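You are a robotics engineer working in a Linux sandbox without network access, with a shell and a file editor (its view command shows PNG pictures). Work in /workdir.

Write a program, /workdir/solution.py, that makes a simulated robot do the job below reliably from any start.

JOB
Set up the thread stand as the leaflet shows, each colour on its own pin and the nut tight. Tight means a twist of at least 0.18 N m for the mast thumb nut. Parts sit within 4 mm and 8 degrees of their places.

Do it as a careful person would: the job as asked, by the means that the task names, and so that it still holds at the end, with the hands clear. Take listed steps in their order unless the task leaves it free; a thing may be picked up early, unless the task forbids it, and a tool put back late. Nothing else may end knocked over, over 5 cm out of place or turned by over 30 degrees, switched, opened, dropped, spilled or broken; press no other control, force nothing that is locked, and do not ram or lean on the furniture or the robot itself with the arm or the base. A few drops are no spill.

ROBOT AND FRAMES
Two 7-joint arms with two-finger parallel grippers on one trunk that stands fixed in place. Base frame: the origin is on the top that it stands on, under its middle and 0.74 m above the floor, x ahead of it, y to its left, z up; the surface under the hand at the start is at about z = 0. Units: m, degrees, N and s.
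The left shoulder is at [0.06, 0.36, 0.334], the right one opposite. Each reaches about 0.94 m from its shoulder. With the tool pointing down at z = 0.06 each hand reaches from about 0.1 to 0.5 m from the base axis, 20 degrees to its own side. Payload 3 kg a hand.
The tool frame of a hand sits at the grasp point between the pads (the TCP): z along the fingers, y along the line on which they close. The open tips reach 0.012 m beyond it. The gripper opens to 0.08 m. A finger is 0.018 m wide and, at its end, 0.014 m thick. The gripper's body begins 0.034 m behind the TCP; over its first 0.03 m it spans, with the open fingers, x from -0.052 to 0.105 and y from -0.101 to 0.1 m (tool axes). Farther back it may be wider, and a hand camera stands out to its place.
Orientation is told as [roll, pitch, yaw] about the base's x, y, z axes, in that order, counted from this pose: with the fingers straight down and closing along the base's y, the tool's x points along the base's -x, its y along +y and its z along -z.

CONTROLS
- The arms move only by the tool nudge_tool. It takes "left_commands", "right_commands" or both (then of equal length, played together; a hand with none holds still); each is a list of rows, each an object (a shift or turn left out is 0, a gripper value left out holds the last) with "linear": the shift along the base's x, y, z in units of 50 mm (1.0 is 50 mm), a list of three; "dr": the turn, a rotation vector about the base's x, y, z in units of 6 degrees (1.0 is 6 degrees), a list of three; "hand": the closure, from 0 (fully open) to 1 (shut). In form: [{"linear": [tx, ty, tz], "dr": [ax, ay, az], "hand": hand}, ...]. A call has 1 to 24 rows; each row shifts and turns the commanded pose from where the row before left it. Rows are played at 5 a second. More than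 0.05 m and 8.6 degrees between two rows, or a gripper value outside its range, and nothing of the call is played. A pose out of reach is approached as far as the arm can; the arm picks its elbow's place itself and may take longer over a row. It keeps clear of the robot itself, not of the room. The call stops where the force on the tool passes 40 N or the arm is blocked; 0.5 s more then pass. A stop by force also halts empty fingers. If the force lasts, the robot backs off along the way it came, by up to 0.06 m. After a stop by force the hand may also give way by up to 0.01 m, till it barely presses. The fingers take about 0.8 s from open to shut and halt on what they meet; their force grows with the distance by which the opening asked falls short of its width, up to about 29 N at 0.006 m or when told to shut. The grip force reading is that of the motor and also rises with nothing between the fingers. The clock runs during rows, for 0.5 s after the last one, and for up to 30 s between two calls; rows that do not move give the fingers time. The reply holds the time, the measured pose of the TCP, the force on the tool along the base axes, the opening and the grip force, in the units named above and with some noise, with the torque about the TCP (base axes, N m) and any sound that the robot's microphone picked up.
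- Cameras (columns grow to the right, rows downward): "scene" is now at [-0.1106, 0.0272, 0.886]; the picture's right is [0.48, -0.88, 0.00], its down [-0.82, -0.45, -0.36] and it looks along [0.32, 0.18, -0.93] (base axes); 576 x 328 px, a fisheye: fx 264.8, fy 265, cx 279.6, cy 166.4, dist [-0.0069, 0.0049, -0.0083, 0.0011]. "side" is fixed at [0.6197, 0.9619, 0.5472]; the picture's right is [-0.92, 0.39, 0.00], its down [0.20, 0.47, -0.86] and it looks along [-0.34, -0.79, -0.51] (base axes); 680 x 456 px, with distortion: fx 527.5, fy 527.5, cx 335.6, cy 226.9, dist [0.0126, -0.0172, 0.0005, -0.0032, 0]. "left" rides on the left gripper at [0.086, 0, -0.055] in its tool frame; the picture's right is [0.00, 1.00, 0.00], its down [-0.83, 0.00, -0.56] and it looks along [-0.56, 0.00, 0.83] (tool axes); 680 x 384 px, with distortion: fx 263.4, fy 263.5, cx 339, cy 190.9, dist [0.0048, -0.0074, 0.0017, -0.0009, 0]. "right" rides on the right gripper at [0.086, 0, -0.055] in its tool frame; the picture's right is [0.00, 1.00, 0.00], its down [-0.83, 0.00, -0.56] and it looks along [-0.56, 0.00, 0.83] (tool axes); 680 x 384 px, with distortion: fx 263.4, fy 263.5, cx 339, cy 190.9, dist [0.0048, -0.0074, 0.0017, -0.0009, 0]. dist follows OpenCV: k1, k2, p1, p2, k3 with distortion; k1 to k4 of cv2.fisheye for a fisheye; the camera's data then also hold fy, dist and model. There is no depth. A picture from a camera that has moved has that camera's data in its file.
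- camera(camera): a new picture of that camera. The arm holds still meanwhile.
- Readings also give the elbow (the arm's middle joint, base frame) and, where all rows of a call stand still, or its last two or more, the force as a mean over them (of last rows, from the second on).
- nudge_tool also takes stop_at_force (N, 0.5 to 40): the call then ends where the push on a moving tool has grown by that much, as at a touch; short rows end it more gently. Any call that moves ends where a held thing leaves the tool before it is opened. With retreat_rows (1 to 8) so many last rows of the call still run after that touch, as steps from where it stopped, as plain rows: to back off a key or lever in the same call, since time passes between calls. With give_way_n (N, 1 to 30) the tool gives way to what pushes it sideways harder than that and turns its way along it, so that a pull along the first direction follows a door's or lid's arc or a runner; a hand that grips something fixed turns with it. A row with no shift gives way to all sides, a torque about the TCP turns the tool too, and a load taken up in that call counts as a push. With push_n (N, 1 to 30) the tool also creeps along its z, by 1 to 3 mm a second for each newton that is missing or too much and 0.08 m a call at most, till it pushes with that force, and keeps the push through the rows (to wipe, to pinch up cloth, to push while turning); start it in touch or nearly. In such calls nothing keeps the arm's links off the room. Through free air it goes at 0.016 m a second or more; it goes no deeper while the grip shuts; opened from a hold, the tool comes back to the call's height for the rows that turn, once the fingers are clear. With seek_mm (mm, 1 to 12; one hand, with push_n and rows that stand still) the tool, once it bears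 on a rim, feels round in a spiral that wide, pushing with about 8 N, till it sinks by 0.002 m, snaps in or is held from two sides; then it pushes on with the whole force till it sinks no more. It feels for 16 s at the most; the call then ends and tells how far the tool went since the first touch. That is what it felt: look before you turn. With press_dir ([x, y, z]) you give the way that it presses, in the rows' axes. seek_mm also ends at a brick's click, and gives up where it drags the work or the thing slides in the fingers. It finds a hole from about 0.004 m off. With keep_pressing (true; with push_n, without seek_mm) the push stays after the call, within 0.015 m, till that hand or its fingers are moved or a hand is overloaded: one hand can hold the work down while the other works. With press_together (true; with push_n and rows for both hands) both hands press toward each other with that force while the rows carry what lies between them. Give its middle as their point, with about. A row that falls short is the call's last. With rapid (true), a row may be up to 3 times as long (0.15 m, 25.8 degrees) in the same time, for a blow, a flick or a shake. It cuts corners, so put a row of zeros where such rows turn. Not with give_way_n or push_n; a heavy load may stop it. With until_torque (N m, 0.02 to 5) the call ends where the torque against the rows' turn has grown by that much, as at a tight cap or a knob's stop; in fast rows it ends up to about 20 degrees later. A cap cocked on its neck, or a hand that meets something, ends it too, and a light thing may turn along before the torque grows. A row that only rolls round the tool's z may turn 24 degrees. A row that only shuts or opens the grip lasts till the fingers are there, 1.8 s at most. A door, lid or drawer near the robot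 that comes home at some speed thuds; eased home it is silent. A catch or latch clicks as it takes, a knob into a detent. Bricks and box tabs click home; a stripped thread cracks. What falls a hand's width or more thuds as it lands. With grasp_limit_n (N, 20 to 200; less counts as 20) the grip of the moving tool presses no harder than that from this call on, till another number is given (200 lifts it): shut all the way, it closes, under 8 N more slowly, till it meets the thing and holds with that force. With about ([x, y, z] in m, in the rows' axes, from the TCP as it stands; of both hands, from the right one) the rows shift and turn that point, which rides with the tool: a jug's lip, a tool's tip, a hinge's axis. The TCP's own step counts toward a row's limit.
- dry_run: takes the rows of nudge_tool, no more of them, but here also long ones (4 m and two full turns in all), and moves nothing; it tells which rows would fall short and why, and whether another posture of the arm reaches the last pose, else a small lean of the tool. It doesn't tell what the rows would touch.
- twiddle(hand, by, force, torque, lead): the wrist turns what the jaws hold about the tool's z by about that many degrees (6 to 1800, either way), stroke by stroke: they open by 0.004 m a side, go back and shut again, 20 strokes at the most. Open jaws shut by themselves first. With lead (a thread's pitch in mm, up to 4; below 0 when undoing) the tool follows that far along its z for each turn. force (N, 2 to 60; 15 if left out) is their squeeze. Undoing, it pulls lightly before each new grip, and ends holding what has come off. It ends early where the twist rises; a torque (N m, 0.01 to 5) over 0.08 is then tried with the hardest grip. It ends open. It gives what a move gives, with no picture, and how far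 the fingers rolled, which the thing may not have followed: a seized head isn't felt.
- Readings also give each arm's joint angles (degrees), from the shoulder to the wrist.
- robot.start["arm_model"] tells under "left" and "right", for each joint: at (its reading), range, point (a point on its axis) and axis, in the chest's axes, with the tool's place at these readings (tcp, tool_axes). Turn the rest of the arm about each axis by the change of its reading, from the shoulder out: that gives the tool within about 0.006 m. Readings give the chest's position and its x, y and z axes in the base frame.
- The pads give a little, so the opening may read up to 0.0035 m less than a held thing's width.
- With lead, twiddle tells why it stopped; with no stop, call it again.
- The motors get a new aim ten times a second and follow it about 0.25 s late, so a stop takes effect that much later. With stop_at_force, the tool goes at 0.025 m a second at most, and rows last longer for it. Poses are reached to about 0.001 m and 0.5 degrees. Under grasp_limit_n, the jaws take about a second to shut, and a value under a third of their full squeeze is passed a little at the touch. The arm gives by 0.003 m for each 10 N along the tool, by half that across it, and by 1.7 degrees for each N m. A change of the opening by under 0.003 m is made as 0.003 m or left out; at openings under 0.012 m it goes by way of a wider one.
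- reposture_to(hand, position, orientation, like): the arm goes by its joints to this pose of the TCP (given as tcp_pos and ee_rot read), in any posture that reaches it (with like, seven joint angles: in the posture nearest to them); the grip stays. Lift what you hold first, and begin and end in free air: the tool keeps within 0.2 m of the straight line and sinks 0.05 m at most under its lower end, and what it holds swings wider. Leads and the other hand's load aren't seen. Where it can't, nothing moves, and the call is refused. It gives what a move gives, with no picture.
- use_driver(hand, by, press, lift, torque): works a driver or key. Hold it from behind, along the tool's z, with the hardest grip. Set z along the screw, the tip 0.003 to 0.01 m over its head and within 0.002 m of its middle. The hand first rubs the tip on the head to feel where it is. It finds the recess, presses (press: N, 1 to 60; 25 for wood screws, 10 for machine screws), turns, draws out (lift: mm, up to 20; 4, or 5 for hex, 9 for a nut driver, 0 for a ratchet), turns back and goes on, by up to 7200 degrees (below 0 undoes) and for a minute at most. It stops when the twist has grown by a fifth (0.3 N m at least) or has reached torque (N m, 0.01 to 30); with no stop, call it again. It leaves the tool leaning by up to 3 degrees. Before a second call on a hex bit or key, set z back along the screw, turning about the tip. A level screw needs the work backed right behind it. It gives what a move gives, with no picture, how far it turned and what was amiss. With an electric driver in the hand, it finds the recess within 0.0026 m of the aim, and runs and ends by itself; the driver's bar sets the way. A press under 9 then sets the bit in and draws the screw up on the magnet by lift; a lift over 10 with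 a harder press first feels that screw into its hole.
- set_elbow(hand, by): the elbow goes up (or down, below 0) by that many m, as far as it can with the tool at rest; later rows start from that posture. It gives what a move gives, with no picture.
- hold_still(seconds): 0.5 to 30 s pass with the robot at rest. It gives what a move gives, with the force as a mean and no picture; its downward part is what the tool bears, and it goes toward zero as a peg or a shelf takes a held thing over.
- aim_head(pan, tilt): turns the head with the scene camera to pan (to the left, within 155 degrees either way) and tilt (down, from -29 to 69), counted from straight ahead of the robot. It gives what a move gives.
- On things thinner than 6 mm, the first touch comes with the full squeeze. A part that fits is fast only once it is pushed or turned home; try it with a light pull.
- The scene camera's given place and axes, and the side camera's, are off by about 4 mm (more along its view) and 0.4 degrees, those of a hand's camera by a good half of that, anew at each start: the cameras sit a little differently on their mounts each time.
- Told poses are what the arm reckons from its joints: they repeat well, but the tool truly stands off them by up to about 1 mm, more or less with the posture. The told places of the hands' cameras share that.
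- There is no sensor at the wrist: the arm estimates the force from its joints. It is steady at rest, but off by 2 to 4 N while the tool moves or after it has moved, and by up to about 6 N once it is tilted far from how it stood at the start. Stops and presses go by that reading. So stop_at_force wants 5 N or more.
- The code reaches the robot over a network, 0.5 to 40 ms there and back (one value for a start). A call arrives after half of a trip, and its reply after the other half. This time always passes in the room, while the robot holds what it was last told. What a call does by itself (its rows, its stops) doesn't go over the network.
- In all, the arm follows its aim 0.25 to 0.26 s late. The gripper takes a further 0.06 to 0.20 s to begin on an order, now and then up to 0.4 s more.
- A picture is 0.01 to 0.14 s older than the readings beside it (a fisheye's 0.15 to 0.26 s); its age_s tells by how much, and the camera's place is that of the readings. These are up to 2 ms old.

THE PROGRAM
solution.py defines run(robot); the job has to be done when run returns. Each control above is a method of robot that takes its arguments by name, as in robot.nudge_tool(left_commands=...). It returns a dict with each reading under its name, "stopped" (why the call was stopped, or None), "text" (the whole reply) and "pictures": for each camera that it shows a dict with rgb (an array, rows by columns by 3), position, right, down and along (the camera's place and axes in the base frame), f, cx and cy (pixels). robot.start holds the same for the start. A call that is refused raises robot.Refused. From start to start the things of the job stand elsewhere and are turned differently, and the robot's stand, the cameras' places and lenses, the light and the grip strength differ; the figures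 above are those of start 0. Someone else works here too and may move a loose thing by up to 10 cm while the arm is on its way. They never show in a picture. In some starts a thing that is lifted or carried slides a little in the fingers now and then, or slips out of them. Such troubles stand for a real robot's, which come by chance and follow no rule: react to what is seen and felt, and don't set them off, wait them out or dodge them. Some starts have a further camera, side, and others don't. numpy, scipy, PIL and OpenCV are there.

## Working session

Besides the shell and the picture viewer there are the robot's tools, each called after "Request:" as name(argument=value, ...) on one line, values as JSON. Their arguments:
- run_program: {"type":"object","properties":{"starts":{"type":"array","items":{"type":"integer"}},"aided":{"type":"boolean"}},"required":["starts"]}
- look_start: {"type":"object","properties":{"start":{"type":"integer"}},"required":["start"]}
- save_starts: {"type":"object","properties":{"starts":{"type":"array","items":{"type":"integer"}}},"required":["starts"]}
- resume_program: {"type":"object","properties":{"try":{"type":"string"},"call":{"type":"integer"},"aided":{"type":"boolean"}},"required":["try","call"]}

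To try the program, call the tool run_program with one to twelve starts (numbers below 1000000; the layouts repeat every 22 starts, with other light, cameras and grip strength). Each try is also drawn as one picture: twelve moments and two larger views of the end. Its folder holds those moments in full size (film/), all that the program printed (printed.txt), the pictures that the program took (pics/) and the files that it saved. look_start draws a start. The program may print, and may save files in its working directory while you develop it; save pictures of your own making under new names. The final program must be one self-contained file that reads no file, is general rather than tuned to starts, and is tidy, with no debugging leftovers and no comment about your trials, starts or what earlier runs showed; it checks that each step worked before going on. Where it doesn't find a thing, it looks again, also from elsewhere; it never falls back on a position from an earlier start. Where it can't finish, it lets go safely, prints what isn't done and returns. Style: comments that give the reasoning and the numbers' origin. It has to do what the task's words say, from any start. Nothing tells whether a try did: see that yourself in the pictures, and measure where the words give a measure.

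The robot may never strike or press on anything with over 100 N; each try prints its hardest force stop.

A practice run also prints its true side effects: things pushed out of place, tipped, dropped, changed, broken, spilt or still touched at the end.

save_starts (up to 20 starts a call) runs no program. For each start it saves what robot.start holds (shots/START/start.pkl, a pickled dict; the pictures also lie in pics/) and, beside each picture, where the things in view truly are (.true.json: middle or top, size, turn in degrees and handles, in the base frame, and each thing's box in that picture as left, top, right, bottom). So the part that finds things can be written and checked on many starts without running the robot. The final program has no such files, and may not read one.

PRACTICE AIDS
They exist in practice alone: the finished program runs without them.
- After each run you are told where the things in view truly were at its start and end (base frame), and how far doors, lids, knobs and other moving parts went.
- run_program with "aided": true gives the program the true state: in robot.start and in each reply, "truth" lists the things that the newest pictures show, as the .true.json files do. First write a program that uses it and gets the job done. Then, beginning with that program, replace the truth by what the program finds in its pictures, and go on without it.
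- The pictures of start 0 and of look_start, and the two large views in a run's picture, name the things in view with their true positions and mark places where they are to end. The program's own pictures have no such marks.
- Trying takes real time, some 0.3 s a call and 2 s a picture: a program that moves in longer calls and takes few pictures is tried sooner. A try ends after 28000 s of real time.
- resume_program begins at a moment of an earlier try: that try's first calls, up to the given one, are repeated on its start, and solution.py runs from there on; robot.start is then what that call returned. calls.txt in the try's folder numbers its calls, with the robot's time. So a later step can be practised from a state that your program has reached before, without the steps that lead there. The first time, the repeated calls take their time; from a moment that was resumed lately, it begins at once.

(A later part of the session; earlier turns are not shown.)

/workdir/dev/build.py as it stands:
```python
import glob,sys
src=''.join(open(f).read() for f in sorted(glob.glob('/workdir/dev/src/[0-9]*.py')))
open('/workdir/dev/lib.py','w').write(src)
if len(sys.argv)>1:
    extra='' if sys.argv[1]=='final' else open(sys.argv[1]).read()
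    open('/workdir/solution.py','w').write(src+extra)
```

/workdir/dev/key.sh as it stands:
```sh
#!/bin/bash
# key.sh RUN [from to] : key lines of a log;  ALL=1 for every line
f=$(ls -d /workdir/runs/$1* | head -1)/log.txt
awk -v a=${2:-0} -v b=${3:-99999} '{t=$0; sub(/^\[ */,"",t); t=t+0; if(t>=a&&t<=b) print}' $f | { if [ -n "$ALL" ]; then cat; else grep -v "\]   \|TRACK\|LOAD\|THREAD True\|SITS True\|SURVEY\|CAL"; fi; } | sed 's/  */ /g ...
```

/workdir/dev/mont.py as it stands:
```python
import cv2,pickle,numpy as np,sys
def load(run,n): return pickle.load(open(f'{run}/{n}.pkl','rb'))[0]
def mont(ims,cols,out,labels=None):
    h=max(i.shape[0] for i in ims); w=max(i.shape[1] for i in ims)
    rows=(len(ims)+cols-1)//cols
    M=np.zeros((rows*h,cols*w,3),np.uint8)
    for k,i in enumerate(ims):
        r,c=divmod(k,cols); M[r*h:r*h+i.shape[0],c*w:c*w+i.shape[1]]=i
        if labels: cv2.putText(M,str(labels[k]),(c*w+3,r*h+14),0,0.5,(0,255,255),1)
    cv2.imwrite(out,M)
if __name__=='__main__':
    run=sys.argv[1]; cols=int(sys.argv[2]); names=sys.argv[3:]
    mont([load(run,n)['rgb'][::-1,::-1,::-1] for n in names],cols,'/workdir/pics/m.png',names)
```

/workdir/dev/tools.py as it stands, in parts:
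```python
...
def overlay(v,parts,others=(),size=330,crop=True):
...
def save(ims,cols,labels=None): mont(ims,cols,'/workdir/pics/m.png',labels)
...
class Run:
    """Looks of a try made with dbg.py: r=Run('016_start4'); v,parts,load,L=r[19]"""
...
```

```bash
cd /workdir/dev; ALL=1 W=230 ./key.sh 037_start134 935 990 | head -60; echo ......;  ALL=1 W=230 ./key.sh 037_start134 1208 1232
```

```text
[ 935.0 160 c468 p98] nudge l 6.3s [321. 309.8 162.7] [ 0.1 -19.9 -180. ] F[ 0.3 -0.1 -1.3] gap 19.5 stop_at_force=20 
[ 935.0 160 c468 p98] TOOK guide arm [320.6 309.8 153. ] tilt 0.1 yaw -0.1 s0.81 gap 19.5 lean 20
[ 936.6 160 c469 p98] repos l 1.6s [446.6 99.9 278.5] [ -5.6 5.2 120.2] F[ 0.8 -0.1 -0.8] gap 19.5 dq [-18. 7. -7. -22. 6. -11. 30.] err 0.6 rooms [135. 357. 396. 52.] 
[ 938.3 160 c470 p98] repos l 1.7s [353.9 -50.4 270.3] [ 0.1 -19.9 135. ] F[ 0.6 -0.4 0.1] gap 19.5 dq [-24. 21. 5. -29. -5. 34. -31.] err 2.9 rooms [238. 186. 193. 52.] 
[ 940.5 160 c471 p98] nudge l 2.2s [332.7 -71.6 269.9] [ 0.1 -19.9 135. ] F[ 0.8 -0.7 -1.2] gap 19.5 stop_at_force=7 
[ 940.5 160 c472 p99] look 99
[ 940.5 160 c472 p99] LOAD 99 0.79 hold [ 1.4 0.1 10.2] [ 0.1 0.2 -0.1] moved [-0.7 0.1 0.8] 
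[ 940.5 160 c472 p99] TRACK [99] base [353.7 -50.3 -0.5] tilt 0.1 yaw 0.1 s0.83 | mast [354.4 -46.9 14.2] tilt 0.3 yaw 44.8 s0.80
[ 942.8 160 c473 p99] nudge l 2.3s [353.4 -50.5 270.1] [ 0.1 -19.9 135. ] F[-1.5 -1.2 -1.8] gap 19.5 stop_at_force=7 
[ 943.9 160 c474 p99] nudge l 1.1s [354.8 -46.9 270.9] [ 0.1 -19.9 135. ] F[-0.9 -1.4 -2.1] gap 19.5 stop_at_force=7 
[ 945.8 160 c475 p99] nudge l 1.9s [354.9 -46.7 255.9] [ 0.1 -19.9 135. ] F[-0.3 -0.8 -0.9] gap 19.5 stop_at_force=7 
[ 945.8 160 c476 p100] look 100
[ 945.8 160 c476 p100] LOAD 100 0.78 hold [ 1.1 0.3 10. ] [ 0.1 0.2 -0.1] moved [-0.6 0.3 0.5] 
[ 945.8 161 c476 p100] TRACK [99, 100] base [353.7 -50.3 -0.5] tilt 0.1 yaw 0.1 s0.83 | mast [354.4 -46.9 14.2] tilt 0.3 yaw 44.8 s0.80
[ 947.6 161 c477 p100] nudge l 1.8s [354. -47.1 247.5] [ 0.6 -19.9 134.4] F[-0.5 -1.1 -0.7] gap 19.5 stop_at_force=7 
[ 949.1 161 c478 p100] nudge l 1.5s [354.5 -47.3 245.4] [ 0.6 -19.9 134.4] F[-0.6 -1. -0.1] gap 19.5 stop_at_force=7 stopped in row 4 (left hand): the force on the tool changed by as much
[ 950.8 161 c479 p100] hold_ l 1.7s [354.5 -47.3 245.4] [ 0.6 -19.9 134.4] F[-0.4 -1.1 -0.4] gap 19.5 seconds=1.2 
[ 950.8 161 c479 p100] THREAD False height 45.2 entry 44
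[ 950.8 161 c479 p100] >>> The lower guide arm has met the rim of its seat.
[ 952.1 161 c480 p100] nudge l 1.3s [353.8 -46. 256.3] [ 0.1 -19.8 134.7] F[-0.4 -0.4 -1.3] gap 19.5 stop_at_force=7 
[ 953.2 161 c481 p100] nudge l 1.1s [354.1 -46.8 256. ] [ 0.1 -19.8 134.7] F[-0.6 -0.2 -1.5] gap 19.5 stop_at_force=7 
[ 953.2 161 c482 p101] look 101
[ 953.2 161 c482 p101] LOAD 101 0.79 hold [ 1.6 0.2 10.1] [ 0.1 0.2 -0. ] moved [-1. 0.2 0.8] 
[ 953.2 161 c482 p101] TRACK [99, 101] base [353.7 -50.3 -0.5] tilt 0.1 yaw 0.1 s0.83 | mast [354.4 -46.9 14.2] tilt 0.3 yaw 44.8 s0.80
[ 955.2 161 c483 p101] nudge l 2.0s [356.5 -48.4 247.2] [ 0.1 -19.8 135.1] F[-0.4 -1. 0.1] gap 19.5 stop_at_force=7 
[ 957.0 161 c484 p101] nudge l 1.8s [356.6 -48.6 239.7] [ 0.1 -19.8 135.1] F[ 0.2 -0.7 0. ] gap 19.5 stop_at_force=7 
[ 958.6 161 c485 p101] nudge l 1.6s [356.9 -48.2 230.3] [ 0.1 -19.8 135.1] F[-1.1 -0.9 1. ] gap 19.5 stop_at_force=7 stopped in row 6 (left hand): the force on the tool changed by as much
[ 960.3 161 c486 p101] hold_ l 1.7s [356.9 -48.3 230.3] [ 0.1 -19.8 135.1] F[-0.9 -0.8 0.7] gap 19.5 seconds=1.2 
[ 961.4 161 c487 p101] nudge l 1.1s [357.3 -49.6 230.3] [ 0.3 -19.6 135.1] F[-0.6 -0.6 1.1] gap 19.5 stop_at_force=12 give_way_n=3 stopped in row 3 (left hand): the force on the tool changed by as much
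[ 963.1 161 c488 p101] hold_ l 1.7s [357.4 -49.6 230.3] [ 0.3 -19.6 135.1] F[-0.4 -0.6 0.5] gap 19.5 seconds=1.2 
[ 963.1 161 c488 p101] THREAD False height 29.9 entry 44
[ 963.1 161 c488 p101] >>> The lower guide arm has met the rim of its seat.
[ 965.1 161 c489 p101] nudge l 2.0s [354.4 -47. 256.2] [ -0.1 -19.9 134.7] F[-0.5 0.4 -1.3] gap 19.5 stop_at_force=7 
[ 966.2 161 c490 p101] nudge l 1.1s [354.5 -46.9 256.2] [ 0.7 -19.9 134.9] F[-0.5 1.1 -0.9] gap 19.5 stop_at_force=7 
[ 966.2 161 c491 p102] look 102
[ 966.2 161 c491 p102] LOAD 102 0.79 hold [ 1.6 0.2 10.2] [ 0.1 0.2 -0.1] moved [-0.9 0.1 0.9] 
[ 966.2 161 c491 p102] TRACK [99, 102] base [353.7 -50.3 -0.5] tilt 0.1 yaw 0.1 s0.83 | mast [354.4 -46.9 14.2] tilt 0.3 yaw 44.8 s0.80
[ 968.2 161 c492 p102] nudge l 2.0s [352.5 -45.1 247.7] [ 0.1 -19.9 134.7] F[-0.1 -0.5 -0.2] gap 19.5 stop_at_force=7 
[ 969.7 161 c493 p102] nudge l 1.5s [353.1 -46. 245.2] [ 0.1 -19.9 134.7] F[-0.8 -0.5 0.6] gap 19.5 stop_at_force=7 stopped in row 4 (left hand): the force on the tool changed by as much
[ 971.4 161 c494 p102] hold_ l 1.7s [353.1 -46. 245.2] [ 0.1 -19.9 134.7] F[-0.7 -0.5 0.2] gap 19.5 seconds=1.2 
[ 971.4 161 c494 p102] THREAD False height 44.8 entry 44
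[ 971.4 161 c494 p102] >>> The lower guide arm has met the rim of its seat.
[ 972.7 161 c495 p102] nudge l 1.3s [353.7 -46.4 256.1] [ 0.1 -19.9 134.7] F[-0.4 -0.8 -2.2] gap 19.5 stop_at_force=7 
[ 973.8 161 c496 p102] nudge l 1.1s [354.8 -47.2 256.7] [ 0.1 -19.9 134.7] F[-1.2 -0.7 -1.6] gap 19.5 stop_at_force=7 
[ 973.8 161 c497 p103] look 103
[ 973.8 161 c497 p103] LOAD 103 0.77 hold [ 1.6 0.2 10. ] [ 0.1 0.2 -0.1] moved [-1. 0.2 0.7] 
[ 973.8 162 c497 p103] TRACK [99, 103] base [353.7 -50.3 -0.5] tilt 0.1 yaw 0.1 s0.83 | mast [354.4 -46.9 14.2] tilt 0.3 yaw 44.8 s0.80
[ 975.9 162 c498 p103] nudge l 2.1s [358.1 -50.5 247.6] [ 0.1 -19.9 135.2] F[-1.1 -1. -0.1] gap 19.5 stop_at_force=7 
[ 977.8 162 c499 p103] nudge l 1.9s [358.3 -50.4 238.8] [ 0.1 -19.9 135.2] F[-0.4 -1.1 1. ] gap 19.5 stop_at_force=7 
[ 979.4 162 c500 p103] nudge l 1.6s [358.6 -50.9 230.2] [ 0.1 -19.9 135.2] F[-0.3 -1.5 1.5] gap 19.5 stop_at_force=7 stopped in row 5 (left hand): the force on the tool changed by as much
[ 981.1 162 c501 p103] hold_ l 1.7s [358.4 -50. 230.3] [ 0.1 -19.9 135.2] F[-0.1 -1.8 1. ] gap 19.5 seconds=1.2 
[ 982.2 162 c502 p103] nudge l 1.1s [359.1 -51.3 230.5] [ 0.1 -19.9 135.2] F[-0.1 -1.1 1.2] gap 19.5 stop_at_force=12 give_way_n=3 stopped in row 4 (left hand): the force on the tool changed by as much
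[ 983.9 162 c503 p103] hold_ l 1.7s [359.1 -51.4 230.5] [ 0.1 -19.9 135.2] F[ 0. -1. 0.4] gap 19.5 seconds=1.2 
[ 983.9 162 c503 p103] THREAD False height 30.2 entry 44
[ 983.9 162 c503 p103] >>> The lower guide arm has met the rim of its seat.
[ 985.9 162 c504 p103] nudge l 2.0s [355. -46.6 255.8] [ 0.1 -19.8 134.7] F[-0.7 -1.4 -2.4] gap 19.5 stop_at_force=7 
[ 987.0 162 c505 p103] nudge l 1.1s [354.6 -47.1 256. ] [ 0.1 -19.8 134.7] F[-1. -0.9 -1.8] gap 19.5 stop_at_force=7 
[ 987.0 162 c506 p104] look 104
[ 987.0 162 c506 p104] LOAD 104 0.76 hold [ 1.3 0.4 10. ] [ 0. 0.1 -0.1] moved [-0.7 0.4 0.6] 
[ 987.0 162 c506 p104] TRACK [99, 104] base [353.7 -50.3 -0.5] tilt 0.1 yaw 0.1 s0.83 | mast [354.4 -46.9 14.2] tilt 0.3 yaw 44.8 s0.80
......
[1208.3 170 c653 p125] nudge l 6.4s [321.3 309. 161.6] [ 0.1 20. 0.4] F[ 0.4 -0.4 -1.8] gap 19.5 stop_at_force=20 
[1208.3 170 c653 p125] TOOK guide arm [321.6 309. 152.6] tilt 0.0 yaw 0.0 s0.76 gap 19.5 lean 20
[1210.6 171 c654 p125] repos l 2.3s [412.7 45.9 307.6] [-16.9 -0.9 -18.8] F[ 0.8 0.9 -0.6] gap 19.5 dq [-25. 6. -3. -26. -17. -4. 2.] err 0.3 rooms [127. 323. 331. 52.] 
[1212.0 171 c655 p125] repos l 1.4s [352.8 -44.8 271.2] [ 0.1 19.8 -44.9] F[-0.2 -1.6 -0.3] gap 19.5 dq [-18. 21. 2. -24. 19. 26. -3.] err 1.9 rooms [231. 188. 197. 52.] 
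[1214.9 171 c656 p125] nudge l 2.9s [374.6 -24.9 270.2] [ 0.1 19.7 -44.8] F[-1.4 -2.1 -0.3] gap 19.5 stop_at_force=7 
[1214.9 171 c657 p126] look 126
[1214.9 171 c657 p126] LOAD 126 0.91 hold [-0.5 -0.7 8.8] [-0. 0.2 -0.1] moved [-0.1 0.7 -0.2] 
[1214.9 171 c657 p126] TRACK [126] base [353.7 -50.3 -0.5] tilt 0.1 yaw 0.1 s0.83 | mast [356.2 -48.8 13.9] tilt 0.4 yaw 45.1 s0.80
[1217.2 171 c658 p126] nudge l 2.3s [352.7 -44.7 271.6] [ 0.1 19.7 -44.8] F[ 0.9 -0.3 -1. ] gap 19.5 stop_at_force=7 
[1218.4 171 c659 p126] nudge l 1.2s [355.6 -50.5 271.5] [ 0.4 20. -44.7] F[ 0.3 -0.9 -0.6] gap 19.5 stop_at_force=7 
[1220.5 171 c660 p126] nudge l 2.1s [355.9 -50.4 255. ] [ 0.1 20.3 -44.4] F[ 0.5 -1.5 -0.1] gap 19.5 stop_at_force=7 
[1220.5 171 c661 p127] look 127
[1220.5 171 c661 p127] LOAD 127 0.92 hold [-0.5 -0.4 9. ] [-0. 0.2 -0.1] moved [-0.2 0.4 0. ] 
[1220.5 171 c661 p127] TRACK [126, 127] base [356.3 -49.8 -0.2] tilt 0.4 yaw 0.1 s0.83 | mast [356.6 -49.4 14.1] tilt 0.2 yaw 45.1 s0.80
[1222.4 171 c662 p127] nudge l 1.9s [355.6 -50.3 246.1] [ 0.2 19.6 -44.4] F[ 0.8 -0.7 -0.9] gap 19.5 stop_at_force=7 
[1224.1 171 c663 p127] nudge l 1.7s [356.1 -50.7 238.1] [ 0.2 19.6 -44.4] F[ 0.1 -0.8 0.3] gap 19.5 stop_at_force=7 
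[1227.0 171 c664 p127] nudge l 2.9s [355.7 -50.5 208.3] [ 0.2 19.6 -44.4] F[ 0.4 -1.1 0.5] gap 19.5 stop_at_force=7 
[1227.0 171 c664 p127] THREAD True height 9.1 entry 44
[1228.5 171 c665 p127] nudge l 1.5s [355.7 -50.5 208.3] [ 0.2 19.6 -44.4] F[ 0.4 -1.2 0.9] gap 30.7 
[1231.4 171 c666 p127] nudge l 2.9s [355.3 -49.9 257.9] [ 0.2 19.6 -44.4] F[ 0.4 -0.5 -1.2] gap 30.7 stop_at_force=12 
[1231.4 171 c667 p128] look 128
[1231.4 171 c667 p128] TRACK [128] base [356.2 -49.8 0.3] tilt 0.2 yaw 0.1 s0.83 | mast [355.7 -50.6 15.5] tilt 0.2 yaw 44.1 s0.80
[1231.4 171 c667 p128] SITS True [128] guide arm [356. -50. 191.4] tilt 0.2 yaw 134.1 s0.96 off [ 0.2 -0. -1.2] 
[1231.4 173 c667 p128] PLAN right spacer [ 319.3 -413.8 8. ] tilt 0.0 yaw 0.1 s0.80 -> spacer cost 7.9
```

```bash
cd /workdir/dev; ALL=1 W=230 ./key.sh 037_start133 575 665 | head -70
```

```text
[ 575.5 106 c285 p61] nudge r 4.1s [412.9 108.3 139.1] [ 0.4 0.2 50.1] F[-0.5 -1. 0.1] gap 36.3 stop_at_force=7 
[ 575.5 106 c286 p62] look 62
[ 575.5 106 c286 p62] LOAD 62 0.87 hold [-0.8 -1.1 36.1] [ 0.1 -0.1 0. ] moved [-0.4 0.6 0.1] 
[ 575.5 106 c286 p62] TRACK [61, 62] base [354.7 51. 0.6] tilt 0.1 yaw 0.0 s0.85 | 
[ 577.3 106 c287 p62] nudge r 1.8s [412.1 107.2 129.8] [ 0.4 0.2 50.1] F[ 0. -1. 1.] gap 36.3 stop_at_force=7 
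[ 579.2 106 c288 p62] nudge r 1.9s [412.4 107.3 121.5] [ 0.4 0.2 50.1] F[ 0.3 -1.9 1.6] gap 36.3 stop_at_force=7 
[ 584.1 106 c289 p62] nudge r 4.9s [412.8 107.5 61.7] [ 0.4 0.2 50.1] F[ 0.7 -0.3 1.2] gap 36.3 stop_at_force=7 
[ 584.1 106 c289 p62] THREAD True height 1.0 entry 66
[ 585.5 106 c290 p62] nudge r 1.4s [412.8 107.5 61.7] [ 0.4 0.2 50.1] F[ 0.7 -0.5 1.2] gap 47.2 
[ 588.5 106 c291 p62] nudge r 3.0s [412.3 107.1 114.1] [ 0.4 0.2 50.1] F[ 0.5 -1.5 0.1] gap 47.2 stop_at_force=12 
[ 588.5 106 c292 p63] look 63
[ 588.5 106 c292 p63] TRACK [63] base [354.8 50.9 0.5] tilt 0.1 yaw 0.0 s0.85 | 
[ 588.5 106 c292 p63] SITS True [63] holder [412.8 108.8 24.7] tilt 0.1 yaw 0.0 s0.90 off [-0.5 1.1 -0.3] 
[ 588.5 108 c292 p63] PLAN right holder [ 413.3 -284.1 9.2] tilt 0.0 yaw -0.0 s0.86 -> holder for khaki cost 4.6
[ 591.8 108 c293 p63] nudge r 3.3s [412.2 107. 159.7] [ 0.4 0.2 50.1] F[ 1.4 -1.2 -0.2] gap 47.2 
[ 593.7 108 c294 p63] repos r 1.9s [539.1 -96.3 275.5] [ 10.3 -3.4 -27.3] F[ 1.2 0.1 -0.7] gap 47.2 dq [-20. -20. -5. 12. 5. -2. 48.] err 2.5 rooms [260. 229. 291. 52.] 
[ 595.5 108 c295 p63] repos r 1.8s [ 544.9 -316.6 360.5] [ 17.7 13.8 -101.2] F[ 1.2 -0.3 -1.6] gap 47.2 dq [-23. -20. -2. 12. 5. -2. 48.] err 0.9 rooms [228. 427. 422. 52.] 
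[ 596.8 108 c296 p63] repos r 1.3s [ 412.9 -283.7 189.7] [ 0. 0. -100.1] F[ 1.1 -0.6 0.3] gap 47.2 dq [ 3. 3. 5. 19. -10. -2. 12.] err 1.3 rooms [130. 448. 481. 52.] 
[ 597.9 108 c297 p63] nudge r 1.1s [ 413.3 -284. 160.3] [ -0.1 0.1 -100. ] F[ 0.5 -1.1 0.6] gap 47.2 
[ 597.9 108 c298 p64] look 64
[ 602.9 108 c299 p64] nudge r 5.0s [ 413.7 -284.3 100.3] [ -0.1 0.1 -100.1] F[-0.1 -1.2 0. ] gap 47.2 stop_at_force=7 
[ 605.0 108 c300 p64] nudge r 2.1s [ 414. -284.3 82.6] [ -0.1 0.1 -100. ] F[ 1.4 -0.8 0.2] gap 47.2 stop_at_force=7 
[ 605.0 108 c301 p65] look 65
[ 608.6 109 c302 p65] nudge r 3.6s [ 414. -284.1 46.6] [ 0.1 -0.3 -100.1] F[-0.5 -2.1 1.6] gap 47.2 stop_at_force=7 
[ 610.1 109 c303 p65] nudge r 1.5s [ 414. -284.1 46.6] [ 0.1 -0.3 -100.1] F[-0.4 -2.2 1.8] gap 35.5 
[ 615.6 109 c304 p65] nudge r 5.5s [ 412.8 -284. 161.2] [ 0.1 -0.3 -100.1] F[ 0.7 -1.7 -1.1] gap 35.5 stop_at_force=20 
[ 615.6 109 c304 p65] TOOK holder [ 412.7 -284.1 123.5] tilt 0.1 yaw -0.1 s0.73 gap 35.5 lean 0
[ 617.9 109 c305 p65] repos r 2.3s [460.5 24.3 256.4] [ 22.5 1.3 -51.7] F[ 0.5 0.4 -0.8] gap 35.5 dq [ 26. 13. 7. -24. 3. -11. -18.] err 9.1 rooms [152. 266. 327. 52.] 
[ 619.9 109 c306 p65] repos r 2.0s [412.7 -7.5 185.9] [ 0.4 0. -49.9] F[ 0.9 -1.3 0.1] gap 35.5 dq [ 7. 5. -6. -2. 2. 20. -3.] err 6.9 rooms [229. 252. 323. 52.] 
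[ 622.0 109 c307 p65] nudge r 2.1s [435.4 12.1 185.5] [ 0.4 0. -49.9] F[ 0.9 -1. 0. ] gap 35.5 stop_at_force=7 
[ 622.0 109 c308 p66] look 66
[ 622.0 109 c308 p66] LOAD 66 0.79 hold [-0.1 -0.3 37.9] [ 0.2 -0.5 0. ] moved [ 0.1 -0.1 0.2] 
[ 622.0 109 c308 p66] TRACK [66] base [354. 54.7 0.4] tilt 0.2 yaw 1.4 s0.85 | 
[ 624.4 109 c309 p66] nudge r 2.4s [412.8 -7. 186.5] [ 0.5 0. -49.9] F[ 1.5 -0.3 -1.2] gap 35.5 stop_at_force=7 
[ 625.5 109 c310 p66] nudge r 1.1s [413.6 -2.6 186. ] [ 0.4 0. -48.6] F[ 0.3 -0.3 0.2] gap 35.5 stop_at_force=7 
[ 629.7 109 c311 p66] nudge r 4.2s [414. -3.4 140.1] [ 0.5 0.5 -48.6] F[ 1.1 -0.6 1.2] gap 35.5 stop_at_force=7 
[ 629.7 109 c312 p67] look 67
[ 629.7 109 c312 p67] LOAD 67 0.70 hold [-0. -0.5 37.7] [-0.3 -0.5 -0. ] moved [ 0.2 0.2 -0.1] 
[ 629.7 109 c312 p67] TRACK [66, 67] base [353.9 54.4 0.4] tilt 0.2 yaw 1.4 s0.85 | 
[ 631.5 109 c313 p67] nudge r 1.8s [413.5 -2.8 130.8] [ -0.1 0.2 -48.6] F[ 0.4 -2.1 -0.7] gap 35.5 stop_at_force=7 
[ 633.2 109 c314 p67] nudge r 1.7s [413.6 -2.8 123. ] [ -0.1 0.2 -48.6] F[ 0.7 -1.4 0.7] gap 35.5 stop_at_force=7 
[ 638.1 109 c315 p67] nudge r 4.9s [413.1 -2.7 63.2] [ -0.1 0.2 -48.6] F[ 0.3 -1.9 0. ] gap 35.5 stop_at_force=7 
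[ 639.2 109 c316 p67] nudge r 1.1s [414.1 -2. 62.1] [ -0.1 0.2 -48.6] F[-2. -3.2 5. ] gap 35.5 stop_at_force=7 
[ 639.2 109 c316 p67] THREAD True height 0.2 entry 66
[ 640.9 109 c317 p67] nudge r 1.7s [414. -2. 62.2] [ -0.1 0.2 -48.6] F[-0.4 -1.7 -0.2] gap 47.2 
[ 643.9 109 c318 p67] nudge r 3.0s [413.9 -2.1 112. ] [ -0.1 0.2 -48.6] F[ 0.7 -1. -0.9] gap 47.2 stop_at_force=12 
[ 643.9 109 c319 p68] look 68
[ 643.9 109 c319 p68] TRACK [68] base [353.9 54.4 0.4] tilt 0.2 yaw 1.4 s0.85 | 
[ 643.9 109 c319 p68] SITS True [68] holder [413.3 -2.3 24.3] tilt 0.2 yaw 1.4 s0.76 off [0.8 0.5 0.5] 
[ 643.9 110 c319 p68] PLAN right mast [ 482.9 -243.8 8.5] tilt 0.0 yaw -0.0 s0.89 -> mast cost 3.5
[ 645.9 110 c320 p68] nudge r 2.0s [413.8 -2.2 112.7] [ -0.1 0.2 -48.6] F[ 1.3 -1. -0.2] gap 21.5 
[ 647.5 110 c321 p68] nudge r 1.6s [414.2 -3. 172.3] [ -0.1 0.2 -48.6] F[ 0.5 -0.2 -0.7] gap 21.5 
[ 649.1 110 c322 p68] repos r 1.6s [450.5 -45.9 281. ] [ 11.8 5.5 -28. ] F[ 0.1 -0.2 -1.1] gap 21.5 dq [ -3. -15. -6. 2. 14. 6. -39.] err 2.0 rooms [245. 274. 325. 52.] 
[ 650.7 110 c323 p68] repos r 1.6s [ 482.9 -244.3 262.5] [ 0.2 -0.1 0.2] F[ 0.8 -0.5 0.7] gap 21.5 dq [-23. -6. 1. 6. -15. 7. -40.] err 0.6 rooms [209. 361. 371. 52.] 
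[ 650.7 110 c324 p69] look 69
[ 650.7 110 c324 p69] >>> Once more: a mast is not where it was.
[ 652.8 110 c325 p69] nudge r 2.1s [ 482.9 -244. 262.6] [ 0.1 -0.1 0.1] F[ 0.9 -0.8 0.9] gap 80.0 
[ 654.5 110 c326 p69] repos r 1.7s [ 460.7 -110. 192.4] [-2.2 7.8 32.3] F[ 0.6 -0.5 0. ] gap 80.0 dq [ -7. 17. 24. -9. -5. 0. -11.] err 0.2 rooms [214. 345. 384. 52.] 
[ 655.8 110 c327 p69] repos r 1.3s [429.6 -63.9 167.4] [ 5.5 21.9 39.8] F[ 0.1 -1.8 0.4] gap 80.0 dq [-12. 14. 18. -11. -3. 15. 1.] err 0.2 rooms [234. 322. 373. 52.] 
[ 657.0 110 c328 p69] repos r 1.2s [412.9 -23.6 202.9] [19.4 28.3 50.7] F[ 1.2 -0.3 0.7] gap 80.0 dq [-12. 14. 18. -11. -2. 15. 1.] err 1.8 rooms [266. 304. 367. 52.] 
[ 659.2 110 c329 p69] repos r 2.2s [ 529.1 -244.3 236.3] [ 0.1 33.9 0. ] F[-0.6 -0.7 0.4] gap 80.0 dq [-28. -1. 3. -4. -5. 9. 21.] err 2.6 rooms [274. 355. 406. 52.] 
[ 659.2 110 c330 p70] look 70
[ 660.7 111 c331 p70] repos r 1.5s [ 516.9 -221.3 207.2] [-0.6 32.7 0.6] F[-0.3 -0.6 0.1] gap 80.0 dq [ 18. -6. -15. 10. 5. -16. -2.] err 10.0 rooms [270. 467. 508. 52.] stopped (right hand): the force on the tool passed its limit
[ 661.7 111 c332 p70] repos r 1.0s [ 529.3 -243.7 236.1] [ 0. 33.7 -0.1] F[0.8 1. 0.4] gap 80.0 dq [-8. 3. 7. -4. -2. 6. 1.] err 1.5 rooms [275. 476. 553. 52.] 
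[ 661.7 111 c332 p70] >>> A picture is left out: the right arm was stopped: stopped (right hand): the force on the tool passed its limit at 63 N (the readings are from after the stop); the commanded pose is now the measured one
[ 664.0 111 c333 p70] repos r 2.3s [ 453.6 -108.9 209.8] [-5. 34. -0.4] F[1. 1.4 0.4] gap 80.0 dq [19. -4. -5. 6. 7. -7. 11.] err 1.9 rooms [270. 411. 433. 52.] 
```

```bash
cd /workdir/dev; export OMP_NUM_THREADS=1; python3 build.py >/dev/null; cat > /tmp/a.py <<'EOF'
from tools import *
r=Run('037_start133')
ims=[];lab=[]
for n in (29,39,44,49,54,59,64,65,69):
    v,parts,load,l=r[n]
    ims.append(overlay(v,[p for p in parts if p is not load],crop=False));lab.append(str(n))
save(ims,3,lab)
EOF
PYTHONPATH=$PYTHONPATH:. python3 /tmp/a.py; cat ../runs/037_start133/printed.txt | tail -20; ls ../runs/037_start133
```

```text
[ 722.3  125 c363 p76] Once more: the mast met something over its seat.
[ 728.5  125 c367 p76] Elsewhere: the mast has slipped out of the fingers.
[ 949.2  962 c520 p133] Once more: no way is found to take a mast.
[1064.7 1470 c577 p154] Once more: no way is found to take a mast.
[1246.2 2288 c678 p193] Once more: no way is found to take a mast.
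[1397.2 2801 c740 p215] Once more: a mast is not where it was.
[1478.2 3254 c794 p236] Once more: no way is found to take a mast.
[1597.4 3693 c852 p257] Once more: no way is found to take a mast.
[1780.8 4462 c953 p296] Once more: no way is found to take a mast.
[1956.3 5318 c1052 p335] Once more: no way is found to take a mast.
[1991.6 5318 c1055 p335] A picture is left out: the right arm finds no way there
[1993.1 5318 c1057 p336] A picture is left out: the right arm finds no way there
[2035.7 5641 c1105 p354] Once more: no way is found to take a mast.
solution.py:467: RuntimeWarning: invalid value encountered in divide
  return values.sum(axis=0, dtype=float) / np.maximum(inside.sum(axis=0), 0.7 * len(points))
[2148.3 6145 c1163 p375] Once more: no way is found to take a mast.
[2266.8 6608 c1222 p396] Once more: no way is found to take a mast.
[2452.2 7434 c1326 p435] Stopping: a mast was not found.
[2487.4 7434 c1329 p435] Not done: mast, black cone, white cone, green cone, khaki cone, lower guide arm, spacer, upper guide arm, nut, tightening the nut.
[2487.4 7434 c1329 p435] END
calls.txt
film
film.png
log.txt
looks.pkl
pics
postures.pkl
printed.txt
solution.py
```

View /workdir/pics/m.png

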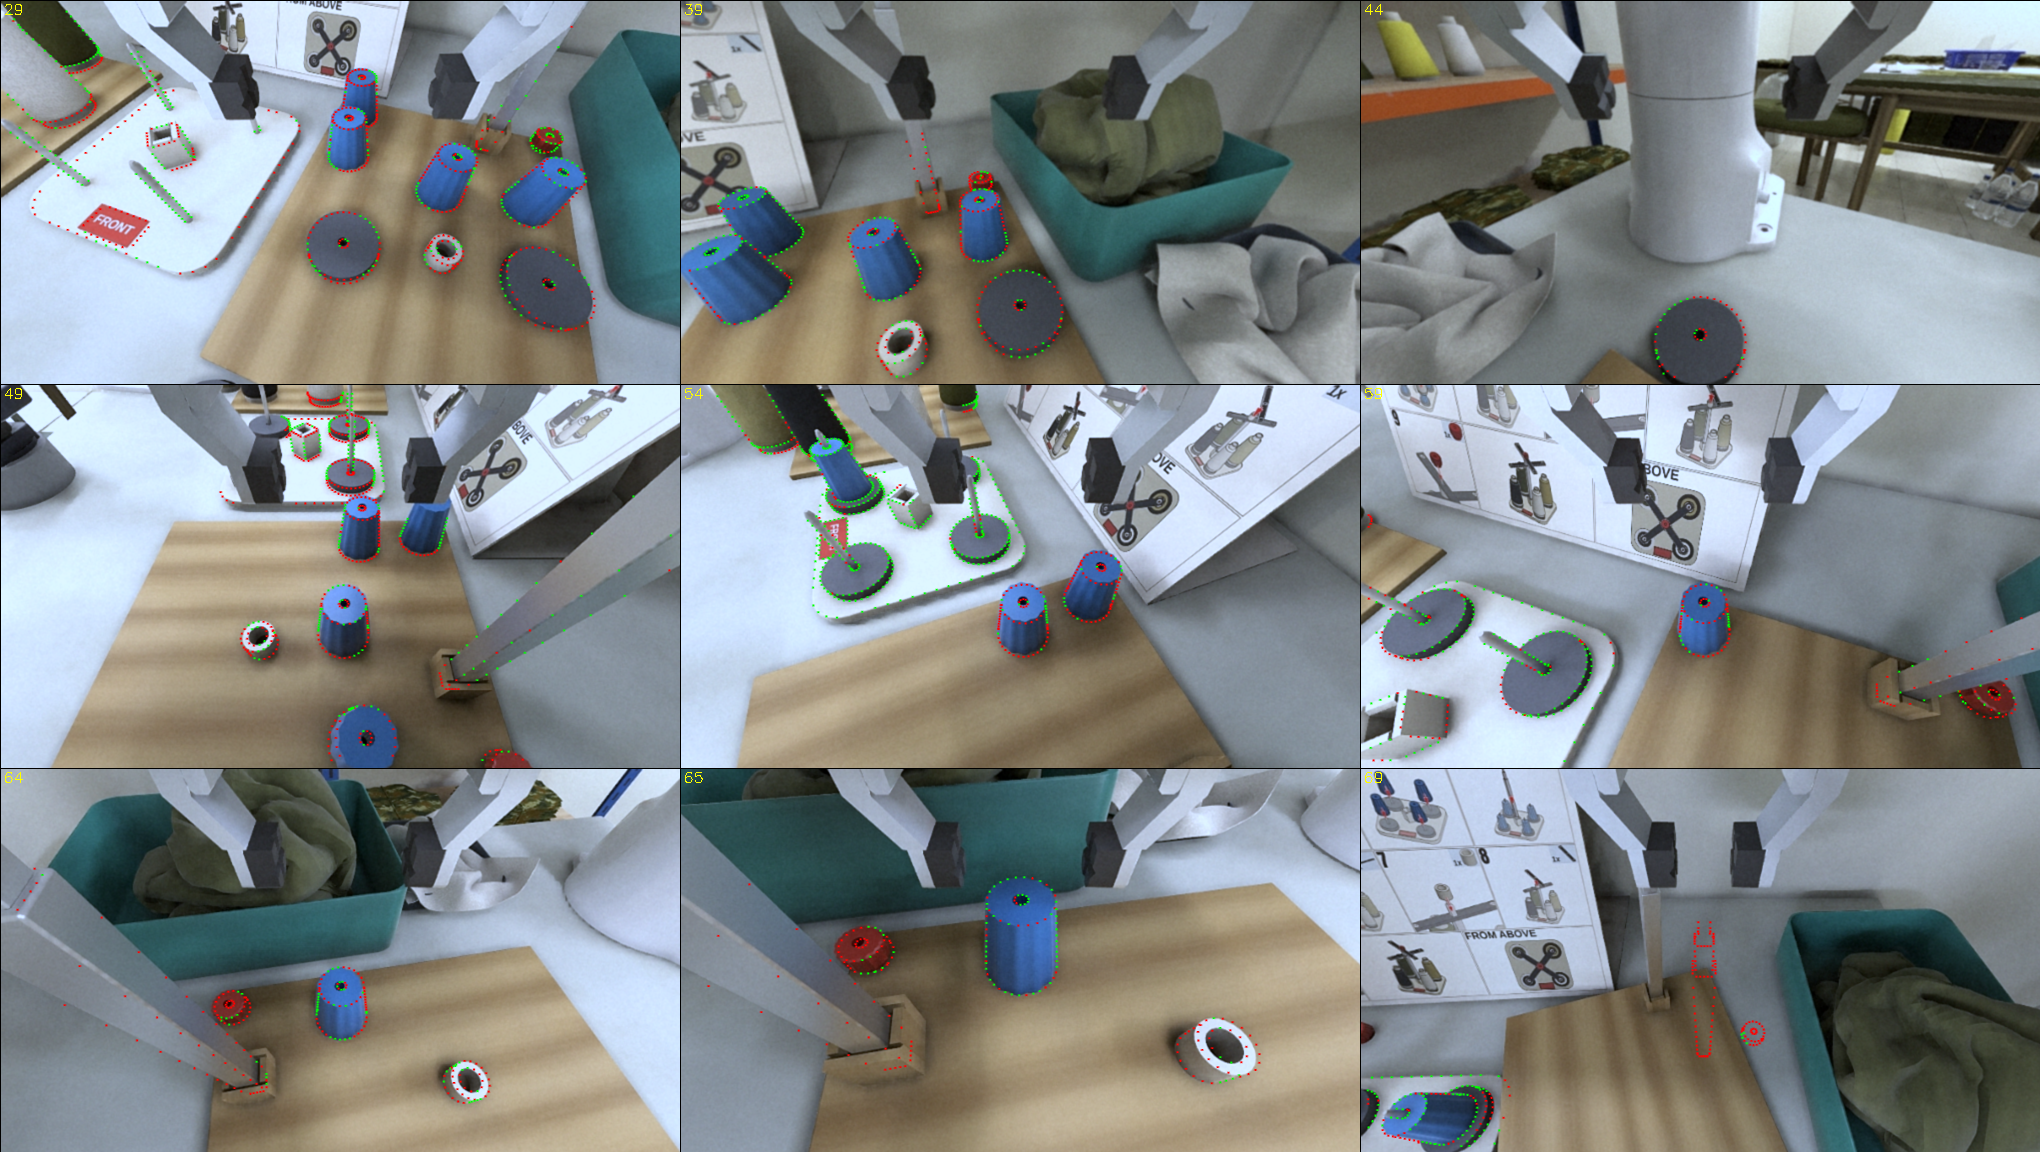

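```bash
cd /workdir/dev; export OMP_NUM_THREADS=1; cat offl.py; cat src/5_arm.py; grep -n "c305\|^305\| 305 " ../runs/037_start133/calls.txt | head; sed -n 300,310p ../runs/037_start133/calls.txt | cut -c1-400
```

```text
from tools import *
def offline(name,n):
    r=Run(name)
    j=job_at(r,n);j.hand='left';j.tried=Counter()
    j.parked={}
    for h in HANDS:
        side=1 if h=='left' else -1
        arm=j.world.arms[h]
        q,_=arm.postures_for(pose([.46,side*.64,.28],TOOL_DOWN)[None])
        j.parked[h]=q[np.argmin(arm.strain(q))]
    j.posture=lambda hand:j.parked[hand]
    return r,j
def postures(r):
    f=open(r.dir+'/postures.pkl','rb');P_=[]
    try:
        while True: P_.append(pickle.load(f))
    except EOFError: pass
    return P_

eul=lambda T:Rotation.from_matrix(T[:3,:3]@TOOL_DOWN).as_euler('xyz',degrees=True).round()
def show(j,pl):
    if not pl: return None
    P=Planner(j.world,pl.hand,j.parked[other_hand(pl.hand)],pl.part);st=P.stances(pl.takes,hand_points(.069)[::5],0)
    out=[pl.hand,desc(pl.part),round(pl.cost,1),pl.seat.name if pl.seat else np.array(pl.goals[0])[:3,3]*1e3,'brush',j.world.brush]
    for s in st[:3]:
        k=pl.takes[s[1]];q,_=P.arm.solve(s[2][None],k.tool,rounds=12)
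        out+=['\n    ',eul(k.tool),k.slant,k.tool[:3,3]*1e3,np.degrees(q[0]).round(),(j.world.self_room(pl.hand,q,P.idle)[:,0]*1e3).round()]
    return ' '.join(map(str,out))
def repark(j):
    for h in HANDS:
        side=1 if h=='left' else -1
        tools=[pose([x,side*y,z],TOOL_DOWN) for x,y in BERTHS for z in (.28,.32)];cloud=hand_points(.08)
        free=np.flatnonzero(room_left(carry(np.array(tools),cloud),np.r_[j.world.obstacles(),LOOSE[None]])>ROOMY)
        o=[Option(.4*k,tools[i],UP) for k,i in enumerate(free)]
        st=Planner(j.world,h,j.parked[other_hand(h)]).stances(o,cloud,0);j.parked[h]=st[0][2]
        print('park',h,o[st[0][1]].tool[:3,3]*1e3,np.degrees(st[0][2]).round())
# ---------------------------------------------------------------------- arms

# Balls that wrap the links: (joint that carries it, x, y, z from the shoulder, radius), with all
# joints at 0 and so the arm straight up. They follow the arm's published outline.
LINK_BALLS = np.array([
    (0, 0, 0, -.17, .06), (0, 0, -.02, -.09, .06), (0, 0, -.07, 0, .06), (1, 0, .07, 0, .06),
    (1, 0, 0, 0, .06), (1, 0, .025, .08, .06), (1, 0, 0, .15, .06), (2, 0, 0, .21, .058),
    (2, .035, .015, .265, .06), (2, .0825, .055, .316, .058), (3, .0825, -.055, .316, .058),
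    (3, .0825, 0, .316, .058), (3, .035, -.015, .37, .06), (3, 0, 0, .42, .058),
    (4, 0, 0, .47, .058), (4, 0, .045, .52, .052), (4, 0, .08, .58, .04), (4, 0, .085, .64, .042),
    (4, 0, .075, .70, .056), (5, 0, .01, .70, .055), (5, -.045, 0, .70, .052),
    (5, -.088, 0, .665, .05), (5, -.088, 0, .715, .05)])
# The same for the flange and, roughly, the hand: (x, y, z, radius) in the tool's frame.
HAND_BALLS = np.array([
    (0, 0, -.135, .047), (0, .06, -.125, .034), (0, -.066, -.067, .04), (0, -.022, -.067, .04),
    (0, .022, -.067, .04), (0, .066, -.067, .04), (.086, 0, -.062, .022), (.055, 0, -.08, .015),
    (-.03, 0, -.065, .028), (0, -.045, -.01, .022), (0, .045, -.01, .022)])
RADII = np.r_[LINK_BALLS[:, 4], HAND_BALLS[:, 3]]
TRUNK, MOVING, WRIST, WRIST_CENTRE = slice(0, 8), slice(2, None), slice(17, None), 19  # of these balls
LINKS = slice(7, len(LINK_BALLS) + 2)  # the hand itself is checked by the finer model below


def shell(low, high, spacing):
    """Points on a box: close together on the side of the fingers, wider apart on the others."""
    def grid(gap):
        lines = [np.linspace(a, b, int(np.ceil((b - a) / gap)) + 1) for a, b in zip(low, high)]
        return np.stack(np.meshgrid(*lines), axis=-1).reshape(-1, 3)

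    fine, coarse = grid(spacing), grid(1.5 * spacing)
    walls = (coarse[:, :2] == low[:2]).any(axis=1) | (coarse[:, :2] == high[:2]).any(axis=1)
    return np.r_[fine[fine[:, 2] == high[2]], coarse[walls & (coarse[:, 2] < high[2])]]


# The palm, its hub, the rear block, the camera's strut and the camera, as felt against a pin, plus
# 2 mm. The points are too close for a pin to pass between.
BODY = np.r_[shell((-.022, -.102, -.095), (.022, .102, -.034), .007),
             shell((-.032, -.035, -.11), (.032, .035, -.05), .009),
             shell((-.054, -.022, -.095), (-.034, .022, -.043), .009),
             shell((.034, -.012, -.095), (.074, .012, -.068), .009),
             shell((.074, -.02, -.09), (.106, .02, -.053), .009)]


def hand_points(gap):
    finger = np.array([(x, gap / 2 + share * (0.0171 - 0.26 * z), z) for x in (-.0095, 0, .0095)
                       for share in (0, 0.5, 1) for z in np.linspace(-0.034, 0.012, 7)])
    return np.r_[finger, finger * [1, -1, 1], BODY]


class Arm:
    """The kinematics of an arm. Postures are arrays (n, 7), with the same signs for both arms."""

    def __init__(self, model, chest):
        points, axes = carry(chest, np.array(model['point'])), unit(np.array(model['axis'])) @ chest[:3, :3].T
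        self.set_axes(points, axes)
        links = self.links(-np.radians([model['at']]))[0]
        axes = np.einsum('jab,jb->ja', links[:, :3, :3], axes)
        self.signs = np.where(axes[:, 2] < -0.9, -1, 1)  # one arm counts its rolling joints the other way
        self.set_axes(carry(links, points[:, None])[:, 0], axes * self.signs[:, None])
        self.limits = np.sort(np.radians(model['range']) * self.signs[:, None], axis=1).T
        tool = pose(model['tcp'], turn(turn_of(np.array(model['tool_axes']).T)))
        self.tool = links[-1] @ chest @ tool
        self.shoulder = np.r_[self.points[0, :2], self.points[1, 2]]
        self.carriers = np.r_[LINK_BALLS[:, 0], np.full(len(HAND_BALLS), 6)].astype(int)
        self.centres = np.r_[LINK_BALLS[:, 1:4] + self.shoulder, carry(self.tool, HAND_BALLS[:, :3])]

    def set_axes(self, points, axes):
        self.points, self.axes = points, axes
        self.screws = np.zeros((7, 4, 4))
        self.screws[:, :3, :3] = np.cross(np.eye(3), axes[:, None])
        self.screws[:, :3, 3] = np.cross(points, axes)

    def links(self, postures):
        angles = postures[..., None, None]
        links = np.eye(4) + np.sin(angles) * self.screws + (1 - np.cos(angles)) * (self.screws @ self.screws)
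        for joint in range(1, 7):
            links[:, joint] = links[:, joint - 1] @ links[:, joint]
        return links

    def tools(self, postures):
        return self.links(postures)[:, -1] @ self.tool

    def balls(self, postures):
        return carry(self.links(postures)[:, self.carriers], self.centres[:, None])[:, :, 0]

    def solve(self, postures, goals, rounds=2, damping=1e-5):
        """Move to the goals by the least joint motion, as the robot's own controller does.

        Returns the postures and whether each got there with 3 degrees to spare at every joint.
        """
        for left in range(rounds, -1, -1):
            links = self.links(postures)
            tools = links[:, -1] @ self.tool
            sine = np.cross(tools[:, :3, :3], goals[..., :3, :3], axis=-2).sum(axis=2) / 2
            cosine = ((tools[:, :3, :3] * goals[..., :3, :3]).sum(axis=(1, 2)) - 1) / 2
            size = np.linalg.norm(sine, axis=1) + 1e-12
            error = np.c_[goals[..., :3, 3] - tools[:, :3, 3], sine * (np.arctan2(size, cosine) / size)[:, None]]
            if left == 0:
                spare = np.minimum(postures - self.limits[0], self.limits[1] - postures).min(axis=1)
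                return postures, (np.linalg.norm(error, axis=1) < 2 * MM) & (spare > 3 * DEG)
            axes = np.einsum('njab,jb->nja', links[..., :3, :3], self.axes)
            levers = tools[:, None, :3, 3] - carry(links, self.points[:, None])[:, :, 0]
            effect = np.concatenate([np.cross(axes, levers), axes], axis=2)
            step = (effect @ np.linalg.solve(effect.swapaxes(1, 2) @ effect + damping * np.eye(6), error[..., None]))[..., 0]
            step /= np.maximum(1, abs(step).max(axis=1, keepdims=True) / 0.5)
            postures = np.clip(postures + step, *self.limits)

    def postures_for(self, goals):
        """Postures that reach the goals, and the goal of each. The elbow is up or swung aside;
        for fingers that point back at the arm's own foot, the wrist may have to turn over."""
        wrists = goals[:, :3, 3] - 0.2 * goals[:, :3, 2] - self.shoulder
        bearing, far = np.arctan2(wrists[:, 1], wrists[:, 0]), np.hypot(wrists[:, 0], wrists[:, 1])
        seeds = []
        for swing, twist, bend in np.radians([(0, 0, 60), (-35, 0, 60), (35, 0, 60), (-70, 0, 60), (70, 0, 60),
                                              (-25, -145, -20), (25, 145, -20)]):
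            seed = np.tile([0, 0, 0, 0, twist, bend, 0], (len(goals), 1))
            seed[:, 0], seed[:, 1], seed[:, 2], seed[:, 3] = bearing - swing, 2 * far - 0.7, swing, 3.3 - 2.4 * far
            seed = np.clip(seed, *self.limits)
            swung = self.tools(seed)[:, :3, :3].swapaxes(1, 2) @ goals[:, :3, :3]
            roll = np.arctan2(swung[:, 1, 0] - swung[:, 0, 1], swung[:, 0, 0] + swung[:, 1, 1])
            middle = self.limits[:, 6].mean()
            seed[:, 6] = (roll - middle + np.pi) % (2 * np.pi) - np.pi + middle
            seeds.append(np.clip(seed, *self.limits))
        which = np.tile(np.arange(len(goals)), len(seeds))
        postures, reached = self.solve(np.concatenate(seeds), goals[which], rounds=16, damping=1e-3)
        return postures[reached], which[reached]

    def strain(self, postures):
        """A cost: an elbow swung aside, a joint near its end, a stretched arm."""
        spare = np.minimum(postures - self.limits[0], self.limits[1] - postures)
        return (0.5 * postures[:, 2] ** 2 + 0.3 * postures[:, 4] ** 2 + ramp(spare, 20 * DEG, 0).sum(axis=1)
                + 2 * ramp(postures[:, 3], 75 * DEG, 35 * DEG))


305:305 588.5 s nudge_tool
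300 575.5 s camera
301 577.3 s nudge_tool
302 579.2 s nudge_tool
303 584.1 s nudge_tool
304 585.5 s nudge_tool
305 588.5 s nudge_tool
306 588.5 s camera
307 591.8 s nudge_tool
308 593.7 s reposture_to
309 595.5 s reposture_to
310 596.8 s reposture_to
```

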